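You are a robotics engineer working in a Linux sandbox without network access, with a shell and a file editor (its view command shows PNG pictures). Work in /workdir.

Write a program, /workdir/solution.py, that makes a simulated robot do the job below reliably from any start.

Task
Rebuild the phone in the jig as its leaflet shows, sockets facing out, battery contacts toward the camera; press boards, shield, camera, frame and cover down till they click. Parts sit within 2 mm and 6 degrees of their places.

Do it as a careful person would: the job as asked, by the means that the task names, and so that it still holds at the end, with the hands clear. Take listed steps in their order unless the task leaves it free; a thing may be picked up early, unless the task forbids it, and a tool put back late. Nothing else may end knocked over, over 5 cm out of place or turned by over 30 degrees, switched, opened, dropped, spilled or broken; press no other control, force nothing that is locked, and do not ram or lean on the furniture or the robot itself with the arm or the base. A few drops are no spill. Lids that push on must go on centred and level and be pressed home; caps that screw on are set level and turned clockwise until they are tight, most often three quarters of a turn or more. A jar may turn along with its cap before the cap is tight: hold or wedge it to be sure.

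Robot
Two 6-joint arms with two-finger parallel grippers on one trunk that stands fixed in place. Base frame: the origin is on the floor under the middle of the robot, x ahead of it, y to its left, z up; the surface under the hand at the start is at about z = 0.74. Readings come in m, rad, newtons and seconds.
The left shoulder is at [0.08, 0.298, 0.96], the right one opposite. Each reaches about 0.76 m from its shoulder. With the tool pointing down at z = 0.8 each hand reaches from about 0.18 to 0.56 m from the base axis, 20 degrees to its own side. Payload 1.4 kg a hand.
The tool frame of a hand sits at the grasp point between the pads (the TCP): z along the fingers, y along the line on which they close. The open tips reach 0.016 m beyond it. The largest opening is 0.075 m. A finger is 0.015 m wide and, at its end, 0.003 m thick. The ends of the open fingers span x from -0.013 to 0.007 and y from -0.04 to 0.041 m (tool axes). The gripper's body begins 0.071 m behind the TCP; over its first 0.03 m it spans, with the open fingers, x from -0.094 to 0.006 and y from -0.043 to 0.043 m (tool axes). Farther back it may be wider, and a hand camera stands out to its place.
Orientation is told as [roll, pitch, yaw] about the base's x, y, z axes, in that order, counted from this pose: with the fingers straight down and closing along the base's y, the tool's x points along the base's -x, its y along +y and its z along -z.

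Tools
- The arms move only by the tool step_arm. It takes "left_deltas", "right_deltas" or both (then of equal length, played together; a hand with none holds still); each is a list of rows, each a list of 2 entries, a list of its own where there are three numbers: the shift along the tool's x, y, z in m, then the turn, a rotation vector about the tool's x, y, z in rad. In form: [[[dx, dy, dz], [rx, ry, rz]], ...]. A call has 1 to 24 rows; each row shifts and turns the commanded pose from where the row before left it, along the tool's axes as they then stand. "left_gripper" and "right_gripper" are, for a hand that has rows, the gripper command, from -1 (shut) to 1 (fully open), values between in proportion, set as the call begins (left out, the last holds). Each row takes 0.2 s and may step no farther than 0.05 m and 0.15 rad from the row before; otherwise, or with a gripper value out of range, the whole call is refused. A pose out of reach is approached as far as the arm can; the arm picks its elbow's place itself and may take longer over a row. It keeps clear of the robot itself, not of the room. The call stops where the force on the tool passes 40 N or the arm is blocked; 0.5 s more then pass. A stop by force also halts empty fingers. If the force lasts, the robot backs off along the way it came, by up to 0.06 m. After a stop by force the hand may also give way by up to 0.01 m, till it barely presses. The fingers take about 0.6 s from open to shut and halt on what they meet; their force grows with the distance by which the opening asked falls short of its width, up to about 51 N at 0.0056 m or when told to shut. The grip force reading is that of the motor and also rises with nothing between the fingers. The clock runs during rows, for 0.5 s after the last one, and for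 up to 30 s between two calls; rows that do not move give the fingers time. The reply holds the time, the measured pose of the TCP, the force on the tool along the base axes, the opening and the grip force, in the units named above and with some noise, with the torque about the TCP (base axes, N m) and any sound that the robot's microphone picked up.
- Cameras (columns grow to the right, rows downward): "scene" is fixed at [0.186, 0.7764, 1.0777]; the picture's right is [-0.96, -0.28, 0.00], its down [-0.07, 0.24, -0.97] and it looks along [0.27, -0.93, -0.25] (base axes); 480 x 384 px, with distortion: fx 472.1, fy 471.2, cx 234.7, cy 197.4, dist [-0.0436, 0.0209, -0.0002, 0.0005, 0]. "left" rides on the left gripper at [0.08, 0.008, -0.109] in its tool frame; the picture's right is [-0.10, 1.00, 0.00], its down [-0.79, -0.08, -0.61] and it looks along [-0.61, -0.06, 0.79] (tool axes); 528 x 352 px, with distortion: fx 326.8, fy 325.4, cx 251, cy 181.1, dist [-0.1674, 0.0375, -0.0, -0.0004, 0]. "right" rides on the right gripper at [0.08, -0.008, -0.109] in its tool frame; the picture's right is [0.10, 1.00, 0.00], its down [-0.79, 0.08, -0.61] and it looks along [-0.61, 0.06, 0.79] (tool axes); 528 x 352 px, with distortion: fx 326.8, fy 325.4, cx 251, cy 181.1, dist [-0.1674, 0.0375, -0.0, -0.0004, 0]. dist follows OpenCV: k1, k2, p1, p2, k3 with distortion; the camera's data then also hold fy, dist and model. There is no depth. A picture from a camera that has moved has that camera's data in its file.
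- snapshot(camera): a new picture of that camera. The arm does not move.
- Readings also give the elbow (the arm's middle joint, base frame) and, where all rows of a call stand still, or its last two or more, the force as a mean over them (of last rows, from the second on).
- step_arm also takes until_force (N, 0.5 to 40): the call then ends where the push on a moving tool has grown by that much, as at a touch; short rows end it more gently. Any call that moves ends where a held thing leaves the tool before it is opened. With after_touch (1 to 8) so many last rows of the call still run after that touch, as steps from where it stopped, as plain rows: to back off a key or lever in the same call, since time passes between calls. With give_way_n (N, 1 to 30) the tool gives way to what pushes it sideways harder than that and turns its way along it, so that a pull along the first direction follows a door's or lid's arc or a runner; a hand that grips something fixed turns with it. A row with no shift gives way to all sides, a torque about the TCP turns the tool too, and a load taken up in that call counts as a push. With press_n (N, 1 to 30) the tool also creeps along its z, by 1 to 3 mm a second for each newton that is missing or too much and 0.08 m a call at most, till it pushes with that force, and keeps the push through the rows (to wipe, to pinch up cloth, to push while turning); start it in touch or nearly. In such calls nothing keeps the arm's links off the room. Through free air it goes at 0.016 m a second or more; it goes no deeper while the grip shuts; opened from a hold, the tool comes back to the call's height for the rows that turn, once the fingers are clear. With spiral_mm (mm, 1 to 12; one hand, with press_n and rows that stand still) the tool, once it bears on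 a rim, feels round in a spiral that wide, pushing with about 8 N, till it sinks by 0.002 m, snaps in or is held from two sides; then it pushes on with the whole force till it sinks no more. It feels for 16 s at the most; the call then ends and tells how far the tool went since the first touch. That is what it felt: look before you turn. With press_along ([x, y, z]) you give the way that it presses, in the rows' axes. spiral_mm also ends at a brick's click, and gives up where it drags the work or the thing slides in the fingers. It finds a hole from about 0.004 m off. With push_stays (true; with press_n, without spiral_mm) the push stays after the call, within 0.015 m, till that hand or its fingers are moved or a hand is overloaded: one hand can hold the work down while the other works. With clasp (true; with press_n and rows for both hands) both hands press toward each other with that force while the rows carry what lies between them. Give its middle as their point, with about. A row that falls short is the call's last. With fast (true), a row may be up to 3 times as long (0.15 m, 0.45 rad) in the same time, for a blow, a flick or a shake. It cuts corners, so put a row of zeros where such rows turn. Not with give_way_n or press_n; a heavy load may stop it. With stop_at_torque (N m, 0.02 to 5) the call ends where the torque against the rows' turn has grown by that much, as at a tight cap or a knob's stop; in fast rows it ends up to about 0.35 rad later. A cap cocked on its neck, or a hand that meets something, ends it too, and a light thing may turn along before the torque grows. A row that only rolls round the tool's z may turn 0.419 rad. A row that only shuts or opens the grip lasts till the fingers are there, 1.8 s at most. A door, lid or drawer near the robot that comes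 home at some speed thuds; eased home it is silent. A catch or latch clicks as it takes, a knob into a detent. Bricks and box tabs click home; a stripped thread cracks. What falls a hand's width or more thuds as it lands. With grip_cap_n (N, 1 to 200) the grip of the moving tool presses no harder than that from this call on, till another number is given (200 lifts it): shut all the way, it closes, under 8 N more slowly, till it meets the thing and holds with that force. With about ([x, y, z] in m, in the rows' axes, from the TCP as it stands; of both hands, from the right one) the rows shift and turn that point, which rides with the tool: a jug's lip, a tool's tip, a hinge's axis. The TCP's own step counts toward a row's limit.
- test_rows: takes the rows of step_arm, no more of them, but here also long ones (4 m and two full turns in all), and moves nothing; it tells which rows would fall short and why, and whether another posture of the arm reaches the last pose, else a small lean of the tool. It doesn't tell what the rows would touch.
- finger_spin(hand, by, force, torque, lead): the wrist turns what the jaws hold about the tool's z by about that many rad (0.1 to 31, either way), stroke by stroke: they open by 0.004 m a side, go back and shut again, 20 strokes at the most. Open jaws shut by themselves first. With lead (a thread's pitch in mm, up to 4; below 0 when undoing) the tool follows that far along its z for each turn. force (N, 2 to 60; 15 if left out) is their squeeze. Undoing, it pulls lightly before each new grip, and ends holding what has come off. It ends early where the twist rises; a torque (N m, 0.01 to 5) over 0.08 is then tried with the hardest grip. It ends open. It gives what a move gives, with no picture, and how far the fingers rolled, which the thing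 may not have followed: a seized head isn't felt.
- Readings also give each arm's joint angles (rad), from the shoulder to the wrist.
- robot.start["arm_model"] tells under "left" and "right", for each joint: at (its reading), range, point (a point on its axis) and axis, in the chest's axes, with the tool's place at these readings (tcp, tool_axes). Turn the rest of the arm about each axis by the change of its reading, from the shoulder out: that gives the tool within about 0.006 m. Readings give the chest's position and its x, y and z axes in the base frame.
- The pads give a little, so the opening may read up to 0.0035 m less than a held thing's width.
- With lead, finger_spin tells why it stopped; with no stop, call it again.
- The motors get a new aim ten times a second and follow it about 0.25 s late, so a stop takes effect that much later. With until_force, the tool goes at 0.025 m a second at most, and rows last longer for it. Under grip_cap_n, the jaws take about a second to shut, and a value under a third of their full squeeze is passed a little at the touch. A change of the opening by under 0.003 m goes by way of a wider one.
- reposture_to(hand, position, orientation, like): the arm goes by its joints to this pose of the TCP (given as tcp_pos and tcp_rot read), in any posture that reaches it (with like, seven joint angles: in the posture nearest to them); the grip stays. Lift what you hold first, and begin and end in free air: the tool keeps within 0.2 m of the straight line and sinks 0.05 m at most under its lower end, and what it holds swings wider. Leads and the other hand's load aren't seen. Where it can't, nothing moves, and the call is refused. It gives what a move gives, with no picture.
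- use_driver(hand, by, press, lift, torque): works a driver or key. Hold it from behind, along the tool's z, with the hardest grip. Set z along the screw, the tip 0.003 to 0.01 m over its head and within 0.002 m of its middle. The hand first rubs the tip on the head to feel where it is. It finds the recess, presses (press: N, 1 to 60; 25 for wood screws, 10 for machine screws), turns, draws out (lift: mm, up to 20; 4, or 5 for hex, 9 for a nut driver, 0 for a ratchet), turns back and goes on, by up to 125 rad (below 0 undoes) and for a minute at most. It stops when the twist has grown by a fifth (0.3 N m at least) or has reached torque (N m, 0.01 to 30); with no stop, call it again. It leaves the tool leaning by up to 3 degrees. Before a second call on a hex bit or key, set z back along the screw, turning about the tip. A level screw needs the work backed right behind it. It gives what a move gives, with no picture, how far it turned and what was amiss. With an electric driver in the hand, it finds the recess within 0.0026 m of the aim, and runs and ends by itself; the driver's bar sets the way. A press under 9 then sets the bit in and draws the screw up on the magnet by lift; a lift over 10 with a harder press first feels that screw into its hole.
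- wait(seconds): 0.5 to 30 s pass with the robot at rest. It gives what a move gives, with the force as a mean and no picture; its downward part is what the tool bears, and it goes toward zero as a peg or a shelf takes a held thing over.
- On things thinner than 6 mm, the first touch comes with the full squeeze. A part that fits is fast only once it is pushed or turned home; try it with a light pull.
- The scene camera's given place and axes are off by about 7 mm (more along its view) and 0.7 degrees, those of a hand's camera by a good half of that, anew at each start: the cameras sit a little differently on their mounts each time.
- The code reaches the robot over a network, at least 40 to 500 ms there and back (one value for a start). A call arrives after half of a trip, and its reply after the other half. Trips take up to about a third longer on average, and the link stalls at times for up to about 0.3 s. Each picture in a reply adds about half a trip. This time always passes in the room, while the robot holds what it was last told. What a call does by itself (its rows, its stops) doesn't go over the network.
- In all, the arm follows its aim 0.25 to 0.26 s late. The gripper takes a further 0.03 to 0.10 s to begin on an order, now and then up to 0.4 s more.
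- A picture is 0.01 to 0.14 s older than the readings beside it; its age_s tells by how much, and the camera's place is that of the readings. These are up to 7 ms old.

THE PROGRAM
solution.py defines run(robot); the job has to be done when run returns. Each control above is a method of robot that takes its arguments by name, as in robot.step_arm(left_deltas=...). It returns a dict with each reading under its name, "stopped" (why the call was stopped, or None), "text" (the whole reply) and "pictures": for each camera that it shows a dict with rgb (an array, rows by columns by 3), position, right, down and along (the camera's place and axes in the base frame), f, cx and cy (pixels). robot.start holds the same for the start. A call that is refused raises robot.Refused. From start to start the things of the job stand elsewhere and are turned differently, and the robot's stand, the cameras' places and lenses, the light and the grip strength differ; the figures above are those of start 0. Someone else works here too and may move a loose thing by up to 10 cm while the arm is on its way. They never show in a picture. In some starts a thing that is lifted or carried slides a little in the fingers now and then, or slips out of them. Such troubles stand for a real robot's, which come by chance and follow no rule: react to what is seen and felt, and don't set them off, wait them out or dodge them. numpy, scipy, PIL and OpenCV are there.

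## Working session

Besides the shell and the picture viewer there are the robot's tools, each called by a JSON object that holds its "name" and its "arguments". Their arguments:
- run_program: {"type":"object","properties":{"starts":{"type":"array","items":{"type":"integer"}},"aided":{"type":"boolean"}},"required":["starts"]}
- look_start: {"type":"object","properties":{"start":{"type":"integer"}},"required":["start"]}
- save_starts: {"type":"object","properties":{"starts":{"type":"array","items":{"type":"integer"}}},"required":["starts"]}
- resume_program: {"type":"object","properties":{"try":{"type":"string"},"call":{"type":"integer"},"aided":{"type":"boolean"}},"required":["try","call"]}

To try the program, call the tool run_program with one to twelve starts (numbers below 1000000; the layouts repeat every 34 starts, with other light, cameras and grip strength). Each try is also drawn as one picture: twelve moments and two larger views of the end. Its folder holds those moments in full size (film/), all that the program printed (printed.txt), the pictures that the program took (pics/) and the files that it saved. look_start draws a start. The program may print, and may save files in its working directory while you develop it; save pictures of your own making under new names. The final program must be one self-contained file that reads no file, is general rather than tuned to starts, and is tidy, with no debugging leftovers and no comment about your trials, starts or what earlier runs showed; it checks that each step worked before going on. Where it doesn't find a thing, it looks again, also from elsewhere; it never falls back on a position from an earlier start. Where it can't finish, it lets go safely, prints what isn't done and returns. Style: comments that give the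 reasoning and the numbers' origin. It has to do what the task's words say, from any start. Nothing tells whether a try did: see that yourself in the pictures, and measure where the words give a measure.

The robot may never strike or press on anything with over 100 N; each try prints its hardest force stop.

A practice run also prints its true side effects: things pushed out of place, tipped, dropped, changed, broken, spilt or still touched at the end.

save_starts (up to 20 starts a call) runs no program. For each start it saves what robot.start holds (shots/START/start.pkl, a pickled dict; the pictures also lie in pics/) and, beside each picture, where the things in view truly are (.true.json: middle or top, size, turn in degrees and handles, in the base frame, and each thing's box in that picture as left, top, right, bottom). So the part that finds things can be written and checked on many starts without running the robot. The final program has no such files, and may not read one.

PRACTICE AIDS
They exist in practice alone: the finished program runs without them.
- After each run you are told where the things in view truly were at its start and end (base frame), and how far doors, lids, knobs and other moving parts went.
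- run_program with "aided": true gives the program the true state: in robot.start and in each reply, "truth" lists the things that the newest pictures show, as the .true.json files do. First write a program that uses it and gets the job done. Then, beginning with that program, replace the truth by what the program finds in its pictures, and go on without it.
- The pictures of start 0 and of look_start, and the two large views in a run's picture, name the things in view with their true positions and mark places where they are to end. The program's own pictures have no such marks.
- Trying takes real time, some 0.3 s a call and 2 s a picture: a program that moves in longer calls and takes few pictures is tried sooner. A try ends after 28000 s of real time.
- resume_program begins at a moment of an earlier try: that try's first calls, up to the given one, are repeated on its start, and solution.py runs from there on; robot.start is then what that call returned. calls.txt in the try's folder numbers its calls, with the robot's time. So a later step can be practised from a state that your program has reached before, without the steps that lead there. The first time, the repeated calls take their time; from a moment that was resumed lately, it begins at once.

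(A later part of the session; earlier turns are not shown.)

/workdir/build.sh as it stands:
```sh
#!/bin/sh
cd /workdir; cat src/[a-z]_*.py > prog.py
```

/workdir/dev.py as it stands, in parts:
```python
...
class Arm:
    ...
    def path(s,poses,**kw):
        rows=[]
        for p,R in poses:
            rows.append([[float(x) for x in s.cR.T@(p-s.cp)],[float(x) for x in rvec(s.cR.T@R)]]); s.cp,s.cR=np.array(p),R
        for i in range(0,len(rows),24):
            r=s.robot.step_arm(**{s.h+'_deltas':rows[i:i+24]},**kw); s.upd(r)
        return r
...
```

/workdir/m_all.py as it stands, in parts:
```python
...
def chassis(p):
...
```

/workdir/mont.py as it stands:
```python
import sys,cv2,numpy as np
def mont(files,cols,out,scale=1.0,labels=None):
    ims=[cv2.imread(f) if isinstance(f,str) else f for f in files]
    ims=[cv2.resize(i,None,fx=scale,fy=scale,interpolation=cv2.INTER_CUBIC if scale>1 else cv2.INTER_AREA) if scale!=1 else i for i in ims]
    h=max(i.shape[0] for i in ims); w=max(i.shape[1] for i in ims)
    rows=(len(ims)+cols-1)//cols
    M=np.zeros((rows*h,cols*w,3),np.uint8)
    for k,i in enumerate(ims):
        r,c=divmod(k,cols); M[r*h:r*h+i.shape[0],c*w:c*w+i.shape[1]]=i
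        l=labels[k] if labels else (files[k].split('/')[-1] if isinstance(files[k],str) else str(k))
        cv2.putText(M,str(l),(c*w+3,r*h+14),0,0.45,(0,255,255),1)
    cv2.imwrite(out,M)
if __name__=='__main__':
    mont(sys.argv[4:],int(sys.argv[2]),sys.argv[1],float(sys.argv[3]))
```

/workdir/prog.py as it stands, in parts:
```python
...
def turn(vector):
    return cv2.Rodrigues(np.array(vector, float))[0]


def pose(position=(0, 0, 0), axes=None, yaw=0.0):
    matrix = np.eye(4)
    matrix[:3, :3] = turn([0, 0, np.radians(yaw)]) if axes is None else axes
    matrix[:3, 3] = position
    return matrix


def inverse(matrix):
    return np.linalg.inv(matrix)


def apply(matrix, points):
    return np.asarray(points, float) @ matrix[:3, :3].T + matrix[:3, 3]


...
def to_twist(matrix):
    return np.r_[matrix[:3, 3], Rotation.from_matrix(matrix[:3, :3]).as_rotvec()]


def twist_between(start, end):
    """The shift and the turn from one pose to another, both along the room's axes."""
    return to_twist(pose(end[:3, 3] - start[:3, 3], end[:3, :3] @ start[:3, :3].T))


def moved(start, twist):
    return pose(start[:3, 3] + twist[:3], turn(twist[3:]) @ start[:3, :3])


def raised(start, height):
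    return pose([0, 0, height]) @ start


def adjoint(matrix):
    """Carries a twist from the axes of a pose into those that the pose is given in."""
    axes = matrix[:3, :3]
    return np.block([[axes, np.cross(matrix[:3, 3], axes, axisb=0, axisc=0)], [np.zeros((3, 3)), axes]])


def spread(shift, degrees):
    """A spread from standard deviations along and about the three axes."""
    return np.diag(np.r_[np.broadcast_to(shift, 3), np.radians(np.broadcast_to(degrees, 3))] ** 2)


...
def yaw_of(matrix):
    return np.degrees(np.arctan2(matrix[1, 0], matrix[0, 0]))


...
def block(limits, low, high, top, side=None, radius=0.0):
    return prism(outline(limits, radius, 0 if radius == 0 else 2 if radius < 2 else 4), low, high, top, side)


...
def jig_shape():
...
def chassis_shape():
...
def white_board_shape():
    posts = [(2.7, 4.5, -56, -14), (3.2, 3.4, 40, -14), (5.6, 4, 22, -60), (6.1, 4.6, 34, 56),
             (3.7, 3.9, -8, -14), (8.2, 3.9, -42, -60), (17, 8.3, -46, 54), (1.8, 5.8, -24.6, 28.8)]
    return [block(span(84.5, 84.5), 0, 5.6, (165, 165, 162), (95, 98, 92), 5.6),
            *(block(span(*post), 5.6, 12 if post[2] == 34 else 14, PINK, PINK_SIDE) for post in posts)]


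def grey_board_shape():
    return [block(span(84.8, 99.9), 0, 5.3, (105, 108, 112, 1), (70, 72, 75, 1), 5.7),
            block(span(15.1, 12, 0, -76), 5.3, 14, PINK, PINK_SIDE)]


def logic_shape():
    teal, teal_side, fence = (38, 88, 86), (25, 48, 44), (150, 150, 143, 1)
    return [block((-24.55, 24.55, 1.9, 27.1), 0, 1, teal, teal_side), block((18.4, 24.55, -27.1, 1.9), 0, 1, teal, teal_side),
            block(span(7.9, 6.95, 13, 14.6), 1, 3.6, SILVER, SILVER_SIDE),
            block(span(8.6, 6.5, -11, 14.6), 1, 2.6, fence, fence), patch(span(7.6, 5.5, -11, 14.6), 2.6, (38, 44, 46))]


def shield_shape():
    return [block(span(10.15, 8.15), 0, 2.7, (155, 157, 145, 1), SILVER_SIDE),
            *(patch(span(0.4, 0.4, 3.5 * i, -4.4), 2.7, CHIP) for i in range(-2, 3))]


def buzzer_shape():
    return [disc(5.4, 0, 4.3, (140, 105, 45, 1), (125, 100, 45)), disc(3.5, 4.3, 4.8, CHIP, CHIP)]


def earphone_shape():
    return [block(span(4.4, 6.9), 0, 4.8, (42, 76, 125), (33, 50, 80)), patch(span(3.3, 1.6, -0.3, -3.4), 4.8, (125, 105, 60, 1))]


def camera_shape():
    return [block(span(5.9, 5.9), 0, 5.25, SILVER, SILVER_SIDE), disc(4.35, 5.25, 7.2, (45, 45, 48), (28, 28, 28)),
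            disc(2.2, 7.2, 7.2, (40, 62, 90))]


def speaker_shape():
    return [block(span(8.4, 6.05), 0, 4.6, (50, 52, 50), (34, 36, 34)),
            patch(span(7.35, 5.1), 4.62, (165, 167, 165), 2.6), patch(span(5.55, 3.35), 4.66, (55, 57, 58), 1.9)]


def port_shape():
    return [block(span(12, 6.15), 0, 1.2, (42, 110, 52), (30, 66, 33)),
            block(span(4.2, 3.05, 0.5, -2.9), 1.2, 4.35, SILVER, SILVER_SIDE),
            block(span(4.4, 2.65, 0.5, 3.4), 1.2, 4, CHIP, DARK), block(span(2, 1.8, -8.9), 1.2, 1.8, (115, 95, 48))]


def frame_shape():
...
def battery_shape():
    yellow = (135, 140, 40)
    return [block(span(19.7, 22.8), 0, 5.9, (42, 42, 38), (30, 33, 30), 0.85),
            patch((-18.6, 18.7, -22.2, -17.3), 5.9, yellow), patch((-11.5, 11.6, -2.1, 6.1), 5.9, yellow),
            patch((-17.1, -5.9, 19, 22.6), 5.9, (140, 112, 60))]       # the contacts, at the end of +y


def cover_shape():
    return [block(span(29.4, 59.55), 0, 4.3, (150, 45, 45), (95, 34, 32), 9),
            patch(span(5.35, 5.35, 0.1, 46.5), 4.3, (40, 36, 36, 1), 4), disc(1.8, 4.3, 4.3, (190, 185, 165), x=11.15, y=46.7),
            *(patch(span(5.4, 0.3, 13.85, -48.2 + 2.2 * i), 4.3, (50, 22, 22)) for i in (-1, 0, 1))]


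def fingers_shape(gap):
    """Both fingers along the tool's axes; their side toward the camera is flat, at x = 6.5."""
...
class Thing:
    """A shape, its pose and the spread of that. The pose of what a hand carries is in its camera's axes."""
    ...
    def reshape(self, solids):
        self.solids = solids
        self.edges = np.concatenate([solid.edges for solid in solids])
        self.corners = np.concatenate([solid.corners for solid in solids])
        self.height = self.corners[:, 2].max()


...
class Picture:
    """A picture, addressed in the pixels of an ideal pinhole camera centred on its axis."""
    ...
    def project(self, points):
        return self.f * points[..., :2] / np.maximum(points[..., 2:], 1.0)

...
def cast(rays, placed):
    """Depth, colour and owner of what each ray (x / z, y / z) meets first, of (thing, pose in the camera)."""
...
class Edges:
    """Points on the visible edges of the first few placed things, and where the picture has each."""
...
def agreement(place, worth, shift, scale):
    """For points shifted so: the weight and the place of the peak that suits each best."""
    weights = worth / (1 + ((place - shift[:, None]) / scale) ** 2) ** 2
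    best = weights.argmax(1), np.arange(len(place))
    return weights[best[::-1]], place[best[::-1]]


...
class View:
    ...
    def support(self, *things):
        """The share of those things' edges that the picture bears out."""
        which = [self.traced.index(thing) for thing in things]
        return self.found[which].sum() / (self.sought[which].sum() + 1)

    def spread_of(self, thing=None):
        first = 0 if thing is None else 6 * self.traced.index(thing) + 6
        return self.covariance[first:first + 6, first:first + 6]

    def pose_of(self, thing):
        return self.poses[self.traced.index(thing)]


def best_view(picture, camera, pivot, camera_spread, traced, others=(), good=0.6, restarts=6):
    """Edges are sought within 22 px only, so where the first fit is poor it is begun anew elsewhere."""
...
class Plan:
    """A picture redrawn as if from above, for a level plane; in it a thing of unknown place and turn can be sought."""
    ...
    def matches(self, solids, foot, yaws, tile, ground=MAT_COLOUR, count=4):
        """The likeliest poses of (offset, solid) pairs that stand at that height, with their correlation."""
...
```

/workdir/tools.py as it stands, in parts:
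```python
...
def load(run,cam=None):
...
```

```bash
cd /workdir; cat > src/d_arm.py <<'EOF'
# ---------------------------------------------------------------------------------------------
# Moving. "Tool" is the TCP as it is read, "hand" is where the fingers truly are.

TABLE = 740.0
CRUISE = 825.0          # height of the TCP between places: 45 mm under the tips is left above the finished phone
DOWN = np.diag([-1.0, 1.0, -1.0])
TIP = np.array([6.5, 0.0, 16.0])        # between the tips' corners on the camera's side, the lowest ones when tilted


class Trouble(Exception):
    """A step did not work; it may work from a new look."""


def tool_axes(heading, tilt):
    """Fingers that close level and lean from straight down toward that heading (degrees)."""
    return turn([0, 0, np.radians(heading)]) @ turn([0, -np.radians(tilt), 0]) @ DOWN


def line(start, end, step=40.0):
    """Poses from start to end, within the 50 mm and 0.15 rad that a row may take."""
    twist = twist_between(start, end)
    count = int(max(1, np.ceil(np.linalg.norm(twist[:3]) / step), np.ceil(np.linalg.norm(twist[3:]) / 0.13)))
    return [moved(start, twist * (i + 1) / count) for i in range(count)]


class Linkage:
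    """An arm's joints, as robot.start tells them."""

    def __init__(self, start, side):
        model = start["arm_model"][side]
        chest = pose(1000 * np.array(start["chest position"]), np.array(start["chest axes"]).T)
        self.used = [i for i, (low, high) in enumerate(model["range"]) if high > low]
        self.rest, self.range = np.array(model["at"])[self.used], np.array(model["range"])[self.used]
        self.points = apply(chest, 1000 * np.array(model["point"])[self.used])
        axes = np.array(model["axis"])[self.used] @ chest[:3, :3].T
        self.axes = axes / np.linalg.norm(axes, axis=1, keepdims=True)
        self.tool = chest @ pose(1000 * np.array(model["tcp"]), Rotation.from_matrix(np.array(model["tool_axes"]).T).as_matrix())

    def forward(self, joints):
        """The tool's pose, and its twist for each joint's turn."""
        chain, points, axes = np.eye(4), [], []
        for point, axis, angle in zip(self.points, self.axes, joints - self.rest):
            points.append(apply(chain, point))
            axes.append(chain[:3, :3] @ axis)
            rotation = turn(axis * angle)
            chain = chain @ pose(point - rotation @ point, rotation)
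        tool = chain @ self.tool
        return tool, np.vstack([np.cross(axes, tool[:3, 3] - np.array(points)).T, np.transpose(axes)])

    def solve(self, tool, joints=None):
        """The joints that come nearest to that pose, and by how much they miss it (mm, with 200 mm to a rad)."""
        joints, weights = self.rest if joints is None else joints, np.repeat([1, 200], 3)
        for _ in range(25):
            reached, jacobian = self.forward(joints)
            miss, jacobian = weights * twist_between(reached, tool), weights[:, None] * jacobian
            if np.linalg.norm(miss) < 0.05:
                break
            step = np.linalg.solve(jacobian.T @ jacobian + 10 * np.eye(6), jacobian.T @ miss)
            joints = np.clip(joints + step / max(1, np.abs(step).max() / 0.4), *self.range.T)
        return joints, np.linalg.norm(miss)

    def reaches(self, tool):
        """With room for the command to lead the tool, and an elbow that is not yet straight."""
        joints, miss = self.solve(tool)
        return miss < 0.3 and joints[2] > 0.45 and (np.abs(joints[:, None] - self.range) > 0.06).all()


class ReadingError:
    """The twist about the TCP that takes the camera from where it is read to where it is.

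    It is a Gaussian process over the pictures so far. Its parts: offsets of the joints (the stated
    2 to 6 degrees), the camera's mount, a sag that changes smoothly with posture, a drift from
    picture to picture, and the error in the first fix of the site that is looked at.
    """

    JOINTS, MOUNT, SITE = 0.028, spread(4, 0.4), spread((12, 12, 0.3), (0.05, 0.05, 2))
    SAG, NEAR_SAG, DRIFT = spread(2.5, 0.4), spread(0.5, 0.1), spread(0.3, 0.06)

    def __init__(self, linkage, mount):
        self.linkage, self.mount = linkage, mount
        self.samples, self.errors, self.noises = [], [], []
        self.inverse_kernel, self.kernel = np.zeros((0, 0)), np.zeros((0, 0))

    def sample(self, joints, site, age):
        tool, jacobian = self.linkage.forward(joints)
        pivot = pose(-tool[:3, 3])
        return dict(joints=joints, time=len(self.samples) - 1 + age, fix=site.fix,
                    arm=np.hstack([self.JOINTS * jacobian, adjoint(pivot @ tool @ self.mount) @ np.sqrt(self.MOUNT)]),
                    site=adjoint(pivot @ site.base.pose) @ np.sqrt(self.SITE))

    def covariance(self, a, b):
        apart = np.sum((a["joints"] - b["joints"]) ** 2)
        return (a["arm"] @ b["arm"].T + (a["fix"] is b["fix"]) * a["site"] @ b["site"].T
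                + self.SAG * np.exp(-apart / (2 * 0.7 ** 2)) + self.NEAR_SAG * np.exp(-apart / (2 * 0.15 ** 2))
                + self.DRIFT * 0.5 ** abs(a["time"] - b["time"]))

    def with_samples(self, sample):
        return np.hstack([np.zeros((6, 0))] + [self.covariance(sample, other) for other in self.samples])

    def learn(self, joints, site, error, noise):
        sample = self.sample(joints, site, 1)
        cross = self.with_samples(sample)
        self.kernel = np.block([[self.kernel, cross.T], [cross, self.covariance(sample, sample) + noise]])
        self.inverse_kernel = np.linalg.inv(self.kernel)
        self.samples.append(sample)
        self.errors.extend(error)

    def predict(self, joints, site, age=0):
        """The error and its spread; age counts the pictures since the last one."""
        sample = self.sample(joints, site, age)
        cross = self.with_samples(sample)
        gain = cross @ self.inverse_kernel
        return gain @ np.array(self.errors), self.covariance(sample, sample) - gain @ cross.T


class Arm:
    def __init__(self, robot, side):
        self.robot, self.side = robot, side
        self.linkage = Linkage(robot.start, side)
        self.read(robot.start)
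        self.command, self.lag, self.held = self.tool, None, None
        picture = Picture(robot.start["pictures"][side])
        self.mount = inverse(self.tool) @ picture.pose
        self.error = ReadingError(self.linkage, self.mount)

        # The fingers' place before the camera is found from their own edges, as that of a carried thing.
        self.fingers = Thing("fingers", fingers_shape(self.gap))
        self.fingers.pose, self.fingers.carried = inverse(self.mount) @ pose([0, 0, -2]), True
        self.fingers.spread = spread((4, 3, 5), 0.4)
        view = best_view(picture, picture.pose, self.tool[:3, 3], spread(0, 0), [self.fingers], good=0.7)
        self.fingers.pose, self.fingers.spread = view.pose_of(self.fingers), view.spread_of(self.fingers)

    def read(self, reply):
        side = self.side
        self.tool = pose(1000 * np.array(reply[side + "_tcp_pos"]), Rotation.from_euler("xyz", reply[side + "_tcp_rot"]).as_matrix() @ DOWN)
        self.joints = np.array(reply[side + "_joint angles"])[self.linkage.used]
        self.gap, self.force = 1000 * reply[side + "_finger_gap"], np.array(reply[side + "_force"])
        self.reply = reply

    def picture(self):
        # Shut on nothing, the pads give way by about 1 mm each while the gap reads 0.
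        self.fingers.reshape(fingers_shape(self.gap if self.gap > 0.2 else -2))
        return Picture(self.robot.snapshot(camera=self.side)["pictures"][self.side])

    def camera(self, site, age=0):
        """Where the camera truly is, and the spread of that about the TCP."""
        error, error_spread = self.error.predict(self.joints, site, age)
        return moved(self.tool, error) @ self.mount, error_spread

    def hand(self, site):
        return self.camera(site)[0] @ self.fingers.pose

    def tool_for(self, hand, site):
        """The reading at which the hand will truly have that pose."""
        true_tool = tool = hand @ inverse(self.mount @ self.fingers.pose)
        joints = None
        for _ in range(2):
            joints = self.linkage.solve(tool, joints)[0]
            tool = moved(true_tool, -self.error.predict(joints, site)[0])
        return tool

    def follow(self, poses, gap=None, **options):
        """Commands those poses in turn. After a stop the command is no longer known and is taken to be the reading."""
        if gap is not None:
            options[self.side + "_gripper"] = float(np.clip(gap / 37.5 - 1, -1, 1))
        for first in range(0, len(poses), 24):
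            rows = []
            for target in poses[first:first + 24]:
                twist, self.command = to_twist(inverse(self.command) @ target), target
                rows.append([(twist[:3] / 1000).tolist(), twist[3:].tolist()])
            self.read(self.robot.step_arm(**{self.side + "_deltas": rows}, **options))
            if self.reply["stopped"]:
                self.command, self.lag = self.tool, None
                return self.reply["stopped"]
        return None

    def move(self, poses, gap=None):
        stopped = self.follow(poses, gap)
        if stopped:
            raise Trouble(f"the {self.side} arm was stopped: {stopped}")

    def grip(self, gap, **options):
        self.follow([self.command], gap, **options)

    def travel(self, tool, gap=None):
        """Straight up to the cruising height, then by the joints to a place at or above it."""
        self.command, self.lag = self.tool, None
        start = raised(self.tool, max(0, CRUISE - self.tool[2, 3]))
        tool = raised(tool, max(0, CRUISE - tool[2, 3]))
        first, last = self.linkage.solve(start, self.joints)[0], self.linkage.solve(tool)[0]
        poses = line(self.tool, start, 15) if start[2, 3] > self.tool[2, 3] else [start]
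        count = int(np.ceil(np.abs(last - first).max() / 0.085))
        for share in np.linspace(0, 1, count + 1)[1:]:
            between = self.linkage.forward(first + share * (last - first))[0]
            poses += line(poses[-1], raised(between, max(0, CRUISE - between[2, 3])), 45)
        self.move(poses, gap)

    def descend(self, tool, free=True, gap=None):
        """Comes to a reading from above.

        Where the joints stop depends on the way they came, by up to 8 mm, but the same descent ends
        within about 0.5 mm of the same place. So every precise move is that same descent, and the
        lag that the last ones ended with is added to the command.
        """
        end = tool if self.lag is None else moved(tool, self.lag)
        top = raised(end, max(28, self.command[2, 3] - end[2, 3]))
        poses = line(self.command, top, 15) + [top] + line(top, raised(end, 25), 10)
        self.move(poses + line(poses[-1], end, 2.6), gap)
        if free:
            lag = twist_between(self.tool, self.command)
            self.lag = lag if self.lag is None else self.lag + 0.7 * (lag - self.lag)
        return self.tool[:3, 3] - tool[:3, 3]

    def settle(self, tool, sideways, upright, tries=6):
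        for _ in range(tries):
            miss = self.descend(tool)
            if np.hypot(*miss[:2]) < sideways and abs(miss[2]) < upright:
                return True
        return False


EOF
cat > src/e_bench.py <<'EOF'
# ---------------------------------------------------------------------------------------------
# The bench: what stands where.

class Part(Thing):
    """A part of the phone.

    home:   where it lies on its board
    seat:   where it belongs, on the chassis
    hold:   the middle of what the fingers take it by, at the height of their tips
    widths: its width there along x and along y; None where the fingers have no room
    press:  where it is pressed till it clicks
    """

    def __init__(self, name, solids, home, seat, hold, widths, press=()):
        super().__init__(name, solids)
        self.home, self.seat, self.hold, self.widths, self.press = home, pose(seat), np.array(hold, float), widths, press
        self.site = None


class Site:
    """The jig or a board, standing level on the mat, with the things that go with it."""

    def __init__(self, base, foot, layout):
        self.base, self.foot, self.layout = base, foot, layout
        self.parts = list(layout)
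        self.fix = None

    @property
    def things(self):
        return [self.base] + self.parts


def make_parts():
    return [
        Part("logic board", logic_shape(), pose((-46, 39.5, 14)), (0, 9, 4), (13, 14.6, 1.5), (15.8, 13.9), [(0, 14.6, 1)]),
        Part("shield", shield_shape(), pose((34, 56, 12)), (-11, 23.6, 5), (0, 0, 0.6), (20.3, 16.3), [(0, 0, 2.7)]),
        Part("buzzer", buzzer_shape(), pose((40, -14, 14)), (17.05, 46.45, 3.1), (0, 0, 1.8), (10.8, 10.8)),
        Part("earphone socket", earphone_shape(), pose((-56, -14, 14)), (-17.55, 46.4, 3.1), (0, 0, 2), (8.8, 13.8)),
        Part("camera", camera_shape(), pose((-8, -14, 14)), (0, 45.95, 3.1), (0, 0, 2.4), (11.8, 11.8), [(0, 0, 7.2)]),
        Part("port board", port_shape(), pose((-42, -60, 14)), (-10.5, -48, 3.1), (0.5, 0, 2), (8.6, 12), [(0.5, 0, 4.3)]),
        Part("speaker", speaker_shape(), pose((22, -60, 14)), (14.1, -48, 3.1), (0, 0, 2), (16.8, 12.1)),
        Part("frame", frame_shape(), pose((-46, 27, 11)), (0, 0, 2), (0, 0, 1.2), (59.1, None), [(0, 25, 7.45)]),
        Part("battery", battery_shape(), pose((0, -76, 14), yaw=90), (-4.65, -15.5, 3.1), (0, 0, 3), (39.4, 45.6)),
        Part("cover", cover_shape(), pose((46, 25, 12)), (0, 0, 6.4), (0, 0, 1.2), (58.8, None), [(0, 0, 4.3)]),
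    ]


class Bench:
    AT_REST = spread((0.7, 0.7, 0.05), (0.1, 0.1, 1.5))     # a part on its post, or the chassis in the jig
    WANDER = spread((0.15, 0.15, 0.01), (0.02, 0.02, 0.2))  # added for each picture, as their errors are alike
    WANDER_IN_HAND = spread(0.08, 0.05)

    def __init__(self, robot):
        self.arms = [Arm(robot, "left"), Arm(robot, "right")]
        self.parts = make_parts()
        self.chassis = Thing("chassis", chassis_shape())
        self.jig = Site(Thing("jig", jig_shape()), TABLE + 24, {self.chassis: np.eye(4)})
        self.boards = [Site(Thing("white board", white_board_shape()), TABLE, {part: part.home for part in self.parts[:7]}),
                       Site(Thing("grey board", grey_board_shape()), TABLE, {part: part.home for part in self.parts[7:]})]
        self.sites = [self.jig] + self.boards
        for site in self.sites:
            for thing in site.parts:
                thing.site = site

    def park(self, arm):
        side = 1 if arm.side == "left" else -1
        tool = pose([230, 400 * side, 930], tool_axes(0, 0))
        if np.linalg.norm(arm.tool[:3, 3] - tool[:3, 3]) > 60:
            arm.travel(tool)

    def take_turn(self, arm):
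        for other in self.arms:
            if other is not arm:
                self.park(other)

    def overlook(self, arm, point, distance=270, heading=0):
        """Takes the camera to where it has that point in the part of its picture that the fingers leave free."""
        self.take_turn(arm)
        ray = np.array([0, -0.25, 1]) / np.hypot(0.25, 1)
        for tilt in range(0, 61, 5):
            tool = pose(axes=tool_axes(heading, tilt))
            tool[:3, 3] = point - apply(tool @ arm.mount, distance * ray)
            if tool[2, 3] > CRUISE and arm.linkage.reaches(tool):
                arm.travel(tool, None if arm.held else 75)
                return True
        return False

    def seek(self, arm, site, picture):
        """Looks for a site all over a picture; gives the view that fits, or None."""
        camera = picture.pose
        hiding = [thing for thing in (arm.fingers, arm.held) if thing]
        plan = Plan(picture, camera, [(thing, thing.pose) for thing in hiding], (250, 850, -500, 500), TABLE + 12, 3.5)
        known = site.fix is not None
        offsets = {thing: inverse(site.base.pose) @ thing.pose if known else site.layout[thing] for thing in site.parts}
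        offsets[site.base] = np.eye(4)
        best = None
        for _, at in plan.matches([(offsets[thing], solid) for thing in site.things for solid in thing.solids],
                                  site.foot, range(0, 360, 10), 175):
            copies = [copy.copy(thing) for thing in site.things]
            for thing, twin in zip(site.things, copies):
                twin.pose, twin.spread = at @ offsets[thing], self.AT_REST * (thing is not site.base)
            # The match has fixed the direction to the site. Its distance and slant are as poor as the readings.
            ray, camera_spread = at[:3, 3] - camera[:3, 3], spread(4, (2.5, 2.5, 4))
            camera_spread[:3, :3] += 0.04 ** 2 * np.outer(ray, ray)
            view = best_view(picture, camera, at[:3, 3], camera_spread, copies, hiding, restarts=1)
            if best is None or view.merit > best.merit:
                best = view
        if best is None or best.merit < 100 or best.support(*best.traced) < 0.55:
            return None
        return best

    def sight(self, arm, site, picture):
        """Finds a site anew, and fixes its pose if it had none or has been moved."""
        view = self.seek(arm, site, picture)
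        if view is None:
            return False
        seen_from = inverse(view.poses[0]) @ view.camera
        if site.fix is not None:
            camera, camera_spread = arm.camera(site, 1)
            miss = twist_between(camera @ inverse(arm.mount), site.base.pose @ seen_from @ inverse(arm.mount))
            if miss @ np.linalg.solve(camera_spread + spread(2, 0.5), miss) > 30:
                site.fix = None
        if site.fix is None:
            site.fix, site.base.pose = object(), view.poses[0]
            believed = arm.camera(site, 1)[0] @ inverse(seen_from)
            site.base.pose = pose([*believed[:2, 3], site.foot], yaw=yaw_of(believed))
        for thing, twin, at in zip(site.parts, view.traced[1:], view.poses[1:]):
            thing.pose, thing.spread = site.base.pose @ inverse(view.poses[0]) @ at, self.AT_REST
        true_tool = site.base.pose @ seen_from @ inverse(arm.mount)
        arm.error.learn(arm.joints, site, twist_between(arm.tool, true_tool), spread(1.5, 0.4))
        return True

    def survey(self):
        """Sweeps the mat within reach, each arm its own half, till the jig and both boards are found."""
        left, right = self.arms
        for arm, x, y in [(left, 520, 150), (right, 540, -150), (left, 580, 0), (right, 520, -300), (left, 500, 300),
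                          (right, 620, 30), (left, 420, 100), (right, 420, -100), (left, 650, 200), (right, 650, -200)]:
            if all(site.fix for site in self.sites):
                return
            if self.overlook(arm, np.array([x, y, TABLE]), 360):
                picture = arm.picture()
                for site in self.sites:
                    if site.fix is None:
                        self.sight(arm, site, picture)
        missing = [site.base.name for site in self.sites if site.fix is None]
        if missing:
            raise Trouble("not found: " + ", ".join(missing))

    def acquaint(self, arm, site):
        """An arm that has not seen a site yet is off by too much for the edges alone."""
        if not any(sample["fix"] is site.fix for sample in arm.error.samples):
            self.resight(arm, site)

    def resight(self, arm, site):
        for distance, heading in ((290, 0), (380, 0), (320, 30), (320, -30)):
            if self.overlook(arm, site.base.pose[:3, 3], distance, heading) and self.sight(arm, site, arm.picture()):
                return
        raise Trouble(f"the {site.base.name} is not to be seen")

    def look(self, arm, site):
        """Takes a picture and brings the camera's pose and those of the things in it up to date."""
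        picture = arm.picture()
        carried = [thing for thing in (arm.fingers, arm.held) if thing]
        for thing in site.parts:
            thing.spread = thing.spread + self.WANDER
        for thing in carried:
            thing.spread = thing.spread + self.WANDER_IN_HAND
        camera, camera_spread = arm.camera(site, 1)
        view = best_view(picture, camera, arm.tool[:3, 3], 2 * camera_spread, site.things + carried)
        if view.support(*site.things) > 0.42:
            arm.error.learn(arm.joints, site, twist_between(arm.tool, view.camera @ inverse(arm.mount)), 0.5 * view.spread_of())
            for thing in site.parts + carried:
                if view.support(thing) > 0.35:
                    thing.pose, thing.spread = view.pose_of(thing), view.spread_of(thing)
        return view


EOF
./build.sh
cat > devh.py <<'EOF'
"""development harness"""
import sys,time,pickle,os; sys.path.insert(0,'/workdir')
os.environ['OMP_NUM_THREADS']='1'
import numpy as np, cv2
import prog as S
from prog import *
np.set_printoptions(precision=2,suppress=True,linewidth=200)
SKIP=('t:','left_','right_','chest','left joints','right joints')
class Rob:
    def __init__(s,robot,start=None,n=0): s.robot=robot; s.start=start or robot.start; s.Refused=robot.Refused; s.n=n; s.truth={}; s.t=0; s.t0=time.time(); s.log=[]
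    def __getstate__(s): return {}
    def __getattr__(s,name):
        if name.startswith('__'): raise AttributeError(name)
        def f(**kw):
            r=getattr(s.robot,name)(**kw); s.n+=1; s.t=r.get('t',s.t)
            for t in r.get('truth',[]) or []: s.truth[t['name']]=t
            s.log.append((s.n,name,kw,{k:v for k,v in r.items() if k not in('pictures','truth')}))
            if name!='snapshot':
                ex=[l for l in r['text'].split('\n') if l.strip() and not l.startswith(SKIP)]
                if ex or r.get('stopped'): print(f'   [{s.n}] stopped={r.get("stopped")!r}',ex)
            return r
        return f
def gam(im,g=0.65): return (255*(np.clip(im,0,255)/255)**g).astype(np.uint8)[...,::-1].copy()
def zoom(view,centre=None,half=(70,50),scale=4,mode='pd'):
    P=view.picture
    if centre is None:
        f=[at for t,at in view.placed if t.name=='fingers'][0]; centre=apply(f,TIP+[0,0,3])
    c=P.project(np.array(centre,float)); hx,hy=half
    X,Y=np.meshgrid(np.arange(hx,-hx,-1/scale),np.arange(hy,-hy,-1/scale)); uv=np.stack([X,Y],-1)+c
    im=gam(P.sample(uv)); out=[]
    if 'p' in mode: out.append(im.copy())
    if 'd' in mode:
        E=Edges(P,view.placed,len(view.traced),3); d=im.copy()
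        w,pl=agreement(E.place,E.worth,np.zeros(len(E.place)),1.0) if len(E.place) else ([],[])
        for u,ww,wt in zip(E.uv,w,E.weight):
            a=(np.array(half)-(u-c))*scale
            cv2.circle(d,tuple((a*16).astype(int)),18,(0,255,0) if ww>0.2*wt else (0,0,255),-1,cv2.LINE_AA,4)
        out.append(d)
    if 'r' in mode: out.append(gam(cv2.GaussianBlur(cast(uv/P.f,view.placed)[1][...,:3].astype(np.float32),(0,0),0.5*scale)))
    return np.hstack(out)
def tw(T): return (to_twist(T)*[1,1,1,57.3,57.3,57.3]).round(2)
def instrument(R,verbose=True,keep=True):
    os.makedirs('z',exist_ok=True)
    look0=S.Bench.look; sight0=S.Bench.sight; desc0=S.Arm.descend
    def look(self,arm,site,*a,**k):
        cam,sp=arm.camera(site,1); v=look0(self,arm,site,*a,**k)
        d=twist_between(cam@inverse(arm.mount),v.camera@inverse(arm.mount))*[1,1,1,57.3,57.3,57.3]
        if verbose: print(f' look[{R.n}] {arm.side[0]} {site.base.name[:5]} q{v.support(*[t for t in v.traced if not t.carried]):.2f} d',d.round(1),'sd',np.sqrt(np.diag(sp))[:3].round(1),' '.join(f'{t.name[:3]}{v.support(t):.2f}' for t,n in zip(v.traced,v.sought) if n>3))
        if keep:
            cv2.imwrite(f'z/{R.n:03d}.jpg',zoom(v),[cv2.IMWRITE_JPEG_QUALITY,88])
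            w=copy.copy(v); w.picture=copy.copy(v.picture); w.picture.rgb=v.picture.rgb.astype(np.uint8)
            pickle.dump(w,open(f'z/{R.n:03d}.pkl','wb'))
        return v
    def sight(self,arm,site,*a,**k):
        ok=sight0(self,arm,site,*a,**k); print(f' sight[{R.n}]',arm.side,site.base.name,ok,(site.base.pose[:3,3],round(yaw_of(site.base.pose),1)) if ok else ''); return ok
    def descend(self,tool,*a,**k):
        m=desc0(self,tool,*a,**k)
        if verbose: print(f'  desc[{R.n}] miss',m,'rot',(twist_between(tool,self.tool)[3:]*57.3).round(1),'F',self.force)
        return m
    S.Bench.look=look; S.Bench.sight=sight; S.Arm.descend=descend
def loadview(f):
    v=pickle.load(open(f,'rb')); v.picture.rgb=v.picture.rgb.astype(np.float32); return v
def checkpoint(R,obj,tag):
    pickle.dump((R.n,R.start,obj),open(f'ck_{tag}.pkl','wb')); print(f'CHECKPOINT {tag} call {R.n} t={R.t} real={time.time()-R.t0:.0f}')
def restore(robot,f):
    n,start,b=pickle.load(open(f,'rb')); R=Rob(robot,start,n)
    for a in b.arms: a.robot=R
    return R,b
EOF
cat > exp1.py <<'EOF'
from devh import *
def grip_pose(part,heading,tilt,point=None,depth=2.5):
    t=np.radians(tilt); p=part.hold if point is None else np.array(point,float)
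    ahead=min(6.2,(min(depth/max(np.tan(t),1e-3),18.6)-depth*np.tan(t))/3)
    h=np.radians(90+heading); H=pose(axes=tool_axes(90+heading,tilt))
    H[:3,3]=p-ahead*np.array([np.cos(h),np.sin(h),0])-H[:3,:3]@TIP
    return H
def plan(b,part,headings=(0,),arms=None):
    out=[]
    for arm in arms or b.arms:
        for hd in headings:
            for tilt in range(0,51,5):
                G=grip_pose(part,hd,tilt)
                if all(arm.linkage.reaches(arm.tool_for(raised(T@G,dz),s)) for T,s in((part.pose,part.site),(b.chassis.pose@part.seat,b.jig)) for dz in(0,)):
                    out.append((tilt+abs(hd)/10,arm,hd,tilt)); break
    return min(out,key=lambda a:a[0])[1:]
def pick(b,arm,part,hd,tilt,force=15):
    site=part.site; G=grip_pose(part,hd,tilt); w=part.widths[(hd//90)%2]
    b.take_turn(arm); b.acquaint(arm,site)
    gap=min(75,w+(5 if 'logic' in part.name else 10))
    arm.travel(arm.tool_for(raised(part.pose@G,50),site),gap); b.look(arm,site)
    arm.descend(arm.tool_for(raised(part.pose@G,12),site)); b.look(arm,site)
    arm.descend(arm.tool_for(raised(part.pose@G,8),site)); b.look(arm,site)
    arm.settle(arm.tool_for(part.pose@G,site),1.0,0.6); v=b.look(arm,site)
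    print('hand vs plan',tw(inverse(part.pose)@arm.hand(site)@inverse(G)))
    before=inverse(arm.hand(site))@part.pose; t0=arm.tool
    arm.grip(0,grip_cap_n=force); print('gap',arm.gap,arm.reply[arm.side+'_finger_force'],'moved',twist_between(t0,arm.tool)[:3])
    part.pose=inverse(arm.camera(site)[0])@part.pose; part.carried=True; site.parts.remove(part); arm.held=part; part.site=None
    part.spread=spread((.7,.7,.4),(2,2,2))
    v=b.look(arm,site); print('closed',tw(inverse(before)@inverse(arm.fingers.pose)@part.pose))
    part.spread=spread((.7,.7,.4),(2,2,2))
    arm.move(line(arm.command,raised(arm.command,45),5)); v=b.look(arm,site); print('lifted',tw(inverse(before)@inverse(arm.fingers.pose)@part.pose),arm.gap,np.sqrt(np.diag(part.spread))*[1,1,1,57,57,57])
def off(b,arm,part): return tw(inverse(b.chassis.pose@part.seat)@(arm.camera(b.jig)[0]@part.pose if part.carried else part.pose))
def aim(b,arm,part,dz,d=(0,0)):
    return arm.tool_for(raised(b.chassis.pose@part.seat@pose([*d,0]),dz)@inverse(part.pose)@arm.fingers.pose,b.jig)
def hover(b,arm,part):
    b.acquaint(arm,b.jig)
    arm.travel(aim(b,arm,part,45)); b.look(arm,b.jig)
    arm.descend(aim(b,arm,part,12)); b.look(arm,b.jig)
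    arm.descend(aim(b,arm,part,7)); b.look(arm,b.jig); print('off',off(b,arm,part))
def release(b,arm,part,w):
    part.pose=arm.camera(b.jig)[0]@part.pose; part.carried=False; arm.held=None; part.site=b.jig; b.jig.parts.append(part)
    arm.grip(w+4); part.spread=spread((.7,.7,.7),(2,2,2)); b.look(arm,b.jig); print('released',off(b,arm,part),arm.gap)
    arm.move(line(arm.command,raised(arm.command,40),5)); part.spread=spread((.7,.7,.7),(2,2,2)); b.look(arm,b.jig); print('cleared',off(b,arm,part))
def run(robot):
    R=Rob(robot); instrument(R); b=Bench(R); b.survey()
    part=b.parts[0]; arm,hd,tilt=plan(b,part); print(arm.side,hd,tilt)
    pick(b,arm,part,hd,tilt); hover(b,arm,part)
    checkpoint(R,b,'a')
    arm.settle(aim(b,arm,part,2),0.4,1.0); b.look(arm,b.jig); print('off',off(b,arm,part))
    for i in range(10):
        arm.follow([raised(arm.command,-2)]); print(i,off(b,arm,part),arm.force,arm.gap)
    b.look(arm,b.jig); print('off',off(b,arm,part))
    print(arm.reply['text'])
    release(b,arm,part,15.8)
EOF
cat > solution.py <<'EOF'
import sys; sys.path.insert(0,'/workdir')
from exp1 import run
EOF
```

```text
(no output)
```

{"name": "run_program", "arguments": {"starts": [0], "aided": true}}

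```text
start 0: the program ran to its end; ended at 107 s after 48 calls; force stops 0; side effects: none; picture: runs/011_start0/film.png
truly, at the start (base frame, m): blue earphone socket middle [0.48, 0.293, 0.756], turned -121.0 degrees; round gold buzzer motor middle [0.431, 0.211, 0.756], turned -121.0 degrees; black ringer speaker middle [0.4, 0.25, 0.756], turned -121.0 degrees; slim black battery middle [0.437, -0.091, 0.757], turned -30.0 degrees; teal logic board middle [0.521, 0.257, 0.756], turned -121.0 degrees; silver shield cover middle [0.494, 0.18, 0.753], turned -121.0 degrees; square camera module middle [0.455, 0.252, 0.758], turned -121.0 degrees; green port board middle [0.433, 0.305, 0.756], turned -121.0 degrees; white middle frame middle [0.549, -0.102, 0.755], turned -120.0 degrees; red back cover middle [0.502, -0.181, 0.755], turned -120.0 degrees; white parts board middle [0.463, 0.238, 0.747], turned -121.0 degrees; cracked display middle [0.453, 0.453, 0.756], turned -90.0 degrees; black spares board middle [0.453, 0.453, 0.747], turned -90.0 degrees; grey parts board middle [0.503, -0.129, 0.749], turned -120.0 degrees; stripped grey chassis middle [0.523, 0.048, 0.767], turned -90.0 degrees; red scrap tray middle [0.578, 0.438, 0.75], turned -90.0 degrees
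truly, at the end (base frame, m): blue earphone socket middle [0.48, 0.293, 0.756], turned -121.0 degrees; round gold buzzer motor middle [0.431, 0.211, 0.756], turned -121.0 degrees; black ringer speaker middle [0.4, 0.25, 0.756], turned -121.0 degrees; slim black battery middle [0.437, -0.091, 0.757], turned -30.0 degrees; teal logic board middle [0.525, 0.047, 0.772], turned -91.0 degrees; silver shield cover middle [0.494, 0.18, 0.753], turned -121.0 degrees; square camera module middle [0.455, 0.252, 0.758], turned -121.0 degrees; green port board middle [0.433, 0.305, 0.756], turned -121.0 degrees; white middle frame middle [0.549, -0.102, 0.755], turned -120.0 degrees; red back cover middle [0.502, -0.181, 0.755], turned -120.0 degrees; stripped grey chassis middle [0.523, 0.048, 0.767], turned -90.0 degrees; grey parts board middle [0.503, -0.129, 0.749], turned -120.0 degrees; white parts board middle [0.463, 0.238, 0.747], turned -121.0 degrees; phone rebuild leaflet middle [0.782, -0.071, 0.873], turned -96.0 degrees; red scrap tray middle [0.578, 0.438, 0.75], turned -90.0 degrees
3.19  8.57  0.17  0.44 -0.1 ]
CHECKPOINT a call 26 t=68.6 real=81
  desc[27] miss [-1.78  1.68 -0.93] rot [0.7 0.9 0.3] F [ 4.1 -1.7  5. ]
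  desc[28] miss [-0.68  0.28 -1.03] rot [0.2 0.  0.2] F [ 3.2 -2.   3.7]
  desc[29] miss [ 1.82 -1.72  0.07] rot [-0.2 -0.6  0.2] F [ 1.5 -0.9  2.4]
  desc[30] miss [-0.28 -0.82  0.07] rot [-0.2 -0.1  0.1] F [ 3.  -2.3  1.9]
  desc[31] miss [-1.18 -0.22 -0.53] rot [-0.1  0.1  0.1] F [ 2.  -0.2  3. ]
  desc[32] miss [-0.08 -1.52  0.17] rot [-0.3 -0.2  0. ] F [-0.2 -0.9  1.2]
 look[33] l jig q0.59 d [ 0.2 -0.7  0.   0.1 -0.1  0. ] sd [0.5 0.4 0.4] jig0.83 cha0.53 fin0.69 log0.19
off [ 2.57  0.26  1.99  0.26 -0.18  0.15]
0 [ 3.08  0.72  1.76  0.43 -0.19  0.14] [ 0.4 -0.6  2.1] 15.2
1 [ 3.41  1.57  1.38  0.54 -0.3   0.21] [ 3.9 -1.8  4. ] 15.2
2 [ 3.61  1.83  1.12  0.65 -0.35  0.19] [ 1.8 -1.1  4.3] 15.2
3 [ 3.41  2.35  0.92  0.71 -0.36  0.19] [-1.2  1.7  4.2] 15.2
4 [ 3.54  2.9   0.85  0.82 -0.47  0.2 ] [ 1.5 -0.8  5.1] 15.2
5 [ 3.97  3.45  0.59  0.93 -0.58  0.21] [ 0.6 -0.1  4.9] 15.2
6 [ 4.17  4.24  0.22  1.16 -0.59  0.2 ] [ 0.3 -0.3  5.9] 15.2
7 [ 5.01  4.98  0.14  1.33 -0.7   0.27] [ 1.  -1.2  5.3] 15.2
8 [ 5.04  5.63  0.08  1.38 -0.8   0.22] [0.7 0.2 6.5] 15.2
9 [ 5.56  6.2  -0.24  1.6  -0.87  0.25] [0.6 0.2 7.6] 15.2
 look[44] l jig q0.70 d [ 0.1 -0.4  1.1 -0.1 -0.  -0.1] sd [0.4 0.4 0.3] jig0.82 cha0.67 fin0.68 log0.22
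off [ 5.79  6.21  0.78  1.6  -0.92  0.19]
t: 101.6
left_tcp_pos: [0.5489, 0.0181, 0.7938]
left_tcp_rot: [-0.073, -0.452, -0.056]
left_force: [0.6, 0.2, 7.6]
left_moment: [0.07, 0.14, 0.02]
left_finger_gap: 0.0152
left_finger_force: 13.1
left_joint angles: [0.531, 1.077, 0.0, 0.96, 0.668, 1.705, 0.428]
left_elbow: [0.2781, 0.172, 1.0849]
right_tcp_pos: [0.2291, -0.3993, 0.9301]
right_tcp_rot: [-0.002, 0.011, -0.007]
right_force: [0.9, -1.1, 0.0]
right_moment: [0.01, 0.05, -0.04]
right_finger_gap: 0.075
right_finger_force: 0.0
right_joint angles: [-0.433, -0.112, 0.0, 2.133, 1.129, 1.576, -0.426]
right_elbow: [0.052, -0.2959, 1.2219]
left joints allow a turn about the tool's z of: [2.443, -1.571]
chest position: [-0.0, -0.0, 0.96]
chest axes: [[1.0, 0.0, 0.0001], [0.0, 1.0, 0.0], [-0.0001, 0.0, 1.0]]
 look[46] l jig q0.59 d [-0.4 -0.1 -2.1 -0.   0.1 -0. ] sd [0.3 0.3 0.3] jig0.81 cha0.66 log0.29 fin0.73
released [ 5.74  6.1   0.75  1.57 -0.9   0.27] 20.1
 look[48] l jig q0.52 d [ 0.3  0.3 -0.3  0.  -0.   0. ] sd [0.3 0.3 0.4] jig0.79 cha0.54 log0.19 fin0.69
cleared [ 5.93  6.15  0.74  1.59 -0.89  0.32]
```

```bash
cd /workdir; head -60 runs/011_start0/printed.txt; python3 mont.py v/a.png 2 0.7 runs/011_start0/z/*.jpg; ls runs/011_start0/z
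```

```text
 sight[3] left jig True (array([539.01,  36.01, 764.  ]), np.float64(-89.5))
 sight[3] left white board True (array([460.31, 229.46, 740.  ]), np.float64(-119.9))
 sight[3] left grey board True (array([ 506.84, -136.93,  740.  ]), np.float64(-118.6))
left 0 20
 look[5] l white q0.74 d [ 2.5  0.2 -2.1  0.   0.2 -0.1] sd [4.9 4.7 3.5] whi0.83 log0.64 shi0.81 fin0.80
  desc[6] miss [ 6.11 -0.39  5.98] rot [ 1.  -0.7  0.6] F [-1.4  0.6  1.6]
 look[7] l white q0.75 d [ 0.1  0.3  0.5 -0.1 -0.1 -0. ] sd [0.9 0.8 0.8] whi0.77 log0.72 shi0.79 buz0.76 fin0.82
  desc[8] miss [-0.08  0.95 -0.17] rot [-0.  -0.3 -0.1] F [ 0.6 -0.5  1. ]
 look[9] l white q0.70 d [ 0.3 -0.4  0.  -0.   0.  -0. ] sd [0.4 0.4 0.4] whi0.74 log0.67 shi0.80 buz0.73 ear0.84 cam0.56 fin0.79
  desc[10] miss [-0.62  0.84  0.39] rot [-0.1 -0.2 -0.2] F [0.4 0.  2.7]
  desc[11] miss [0.78 0.74 2.89] rot [-0.1 -0.1 -0.1] F [-1.1  0.   4.1]
  desc[12] miss [0.28 0.74 2.79] rot [ 0.   0.1 -0.1] F [-0.4  0.   3.9]
  desc[13] miss [1.08 0.14 2.39] rot [-0.1  0.  -0.2] F [-2.  0.  4.]
  desc[14] miss [0.68 0.34 2.09] rot [-0.1  0.  -0.2] F [-2.5 -0.1  6.2]
  desc[15] miss [1.38 0.34 0.09] rot [-0.1 -0.1 -0.2] F [-2.2 -0.8  4.2]
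 look[16] l white q0.52 d [ 0.1  0.5  0.3 -0.  -0.1  0. ] sd [0.3 0.3 0.3] whi0.72 log0.08 shi0.86 buz0.74 ear0.85 cam0.63 fin0.78
hand vs plan [-1.54  0.87  0.37  0.17 -0.05 -0.15]
gap 15.2 12.7 moved [ 1.6 -0.8  0.3]
 look[18] l white q0.73 d [ 0.1  0.3  0.  -0.  -0.1 -0. ] sd [0.3 0.3 0.3] whi0.72 shi0.84 buz0.74 ear0.89 cam0.60 fin0.76 log0.30
closed [ 0.14 -1.94 -0.27 -0.31 -0.05 -0.09]
 look[20] l white q0.68 d [-0.2  0.3 -1.4 -0.1  0.1  0.1] sd [0.4 0.5 0.4] whi0.65 shi0.79 buz0.72 ear0.83 cam0.62 fin0.76 log0.37
lifted [-0.2   0.    0.33 -0.67  1.81  5.3 ] 15.2 [0.08 0.28 0.22 0.7  0.41 0.3 ]
 look[22] l jig q0.70 d [ 1.1  2.7 -5.6  0.6  0.2  0. ] sd [3.7 3.2 2.8] jig0.70 cha0.70 fin0.69 log0.37
  desc[23] miss [ 8.08 -0.79 21.81] rot [-0.7 -2.  -0.1] F [-0.5  0.2  1.4]
 look[24] l jig q0.66 d [ 0.5  1.5 -0.3  0.2  0.1  0.2] sd [0.6 0.6 0.6] jig0.63 cha0.67 fin0.68 log0.34
  desc[25] miss [ 2.7  -0.66  0.99] rot [ 0.4 -0.3 -0.1] F [0.  0.6 0.6]
 look[26] l jig q0.64 d [ 0.4 -0.1  0.6  0.1  0.1  0. ] sd [0.4 0.4 0.4] jig0.82 cha0.59 fin0.70 log0.23
off [ 1.05  3.19  8.57  0.17  0.44 -0.1 ]
CHECKPOINT a call 26 t=68.6 real=81
  desc[27] miss [-1.78  1.68 -0.93] rot [0.7 0.9 0.3] F [ 4.1 -1.7  5. ]
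  desc[28] miss [-0.68  0.28 -1.03] rot [0.2 0.  0.2] F [ 3.2 -2.   3.7]
  desc[29] miss [ 1.82 -1.72  0.07] rot [-0.2 -0.6  0.2] F [ 1.5 -0.9  2.4]
  desc[30] miss [-0.28 -0.82  0.07] rot [-0.2 -0.1  0.1] F [ 3.  -2.3  1.9]
  desc[31] miss [-1.18 -0.22 -0.53] rot [-0.1  0.1  0.1] F [ 2.  -0.2  3. ]
  desc[32] miss [-0.08 -1.52  0.17] rot [-0.3 -0.2  0. ] F [-0.2 -0.9  1.2]
 look[33] l jig q0.59 d [ 0.2 -0.7  0.   0.1 -0.1  0. ] sd [0.5 0.4 0.4] jig0.83 cha0.53 fin0.69 log0.19
off [ 2.57  0.26  1.99  0.26 -0.18  0.15]
0 [ 3.08  0.72  1.76  0.43 -0.19  0.14] [ 0.4 -0.6  2.1] 15.2
1 [ 3.41  1.57  1.38  0.54 -0.3   0.21] [ 3.9 -1.8  4. ] 15.2
2 [ 3.61  1.83  1.12  0.65 -0.35  0.19] [ 1.8 -1.1  4.3] 15.2
3 [ 3.41  2.35  0.92  0.71 -0.36  0.19] [-1.2  1.7  4.2] 15.2
4 [ 3.54  2.9   0.85  0.82 -0.47  0.2 ] [ 1.5 -0.8  5.1] 15.2
5 [ 3.97  3.45  0.59  0.93 -0.58  0.21] [ 0.6 -0.1  4.9] 15.2
6 [ 4.17  4.24  0.22  1.16 -0.59  0.2 ] [ 0.3 -0.3  5.9] 15.2
7 [ 5.01  4.98  0.14  1.33 -0.7   0.27] [ 1.  -1.2  5.3] 15.2
8 [ 5.04  5.63  0.08  1.38 -0.8   0.22] [0.7 0.2 6.5] 15.2
9 [ 5.56  6.2  -0.24  1.6  -0.87  0.25] [0.6 0.2 7.6] 15.2
 look[44] l jig q0.70 d [ 0.1 -0.4  1.1 -0.1 -0.  -0.1] sd [0.4 0.4 0.3] jig0.82 cha0.67 fin0.68 log0.22
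off [ 5.79  6.21  0.78  1.6  -0.92  0.19]
t: 101.6
left_tcp_pos: [0.5489, 0.0181, 0.7938]
left_tcp_rot: [-0.073, -0.452, -0.056]
left_force: [0.6, 0.2, 7.6]
left_moment: [0.07, 0.14, 0.02]
left_finger_gap: 0.0152
left_finger_force: 13.1
left_joint angles: [0.531, 1.077, 0.0, 0.96, 0.668, 1.705, 0.428]
left_elbow: [0.2781, 0.172, 1.0849]
right_tcp_pos: [0.2291, -0.3993, 0.9301]
right_tcp_rot: [-0.002, 0.011, -0.007]
005.jpg
005.pkl
007.jpg
007.pkl
009.jpg
009.pkl
016.jpg
016.pkl
018.jpg
018.pkl
020.jpg
020.pkl
022.jpg
022.pkl
024.jpg
024.pkl
026.jpg
026.pkl
033.jpg
033.pkl
044.jpg
044.pkl
046.jpg
046.pkl
048.jpg
048.pkl
```

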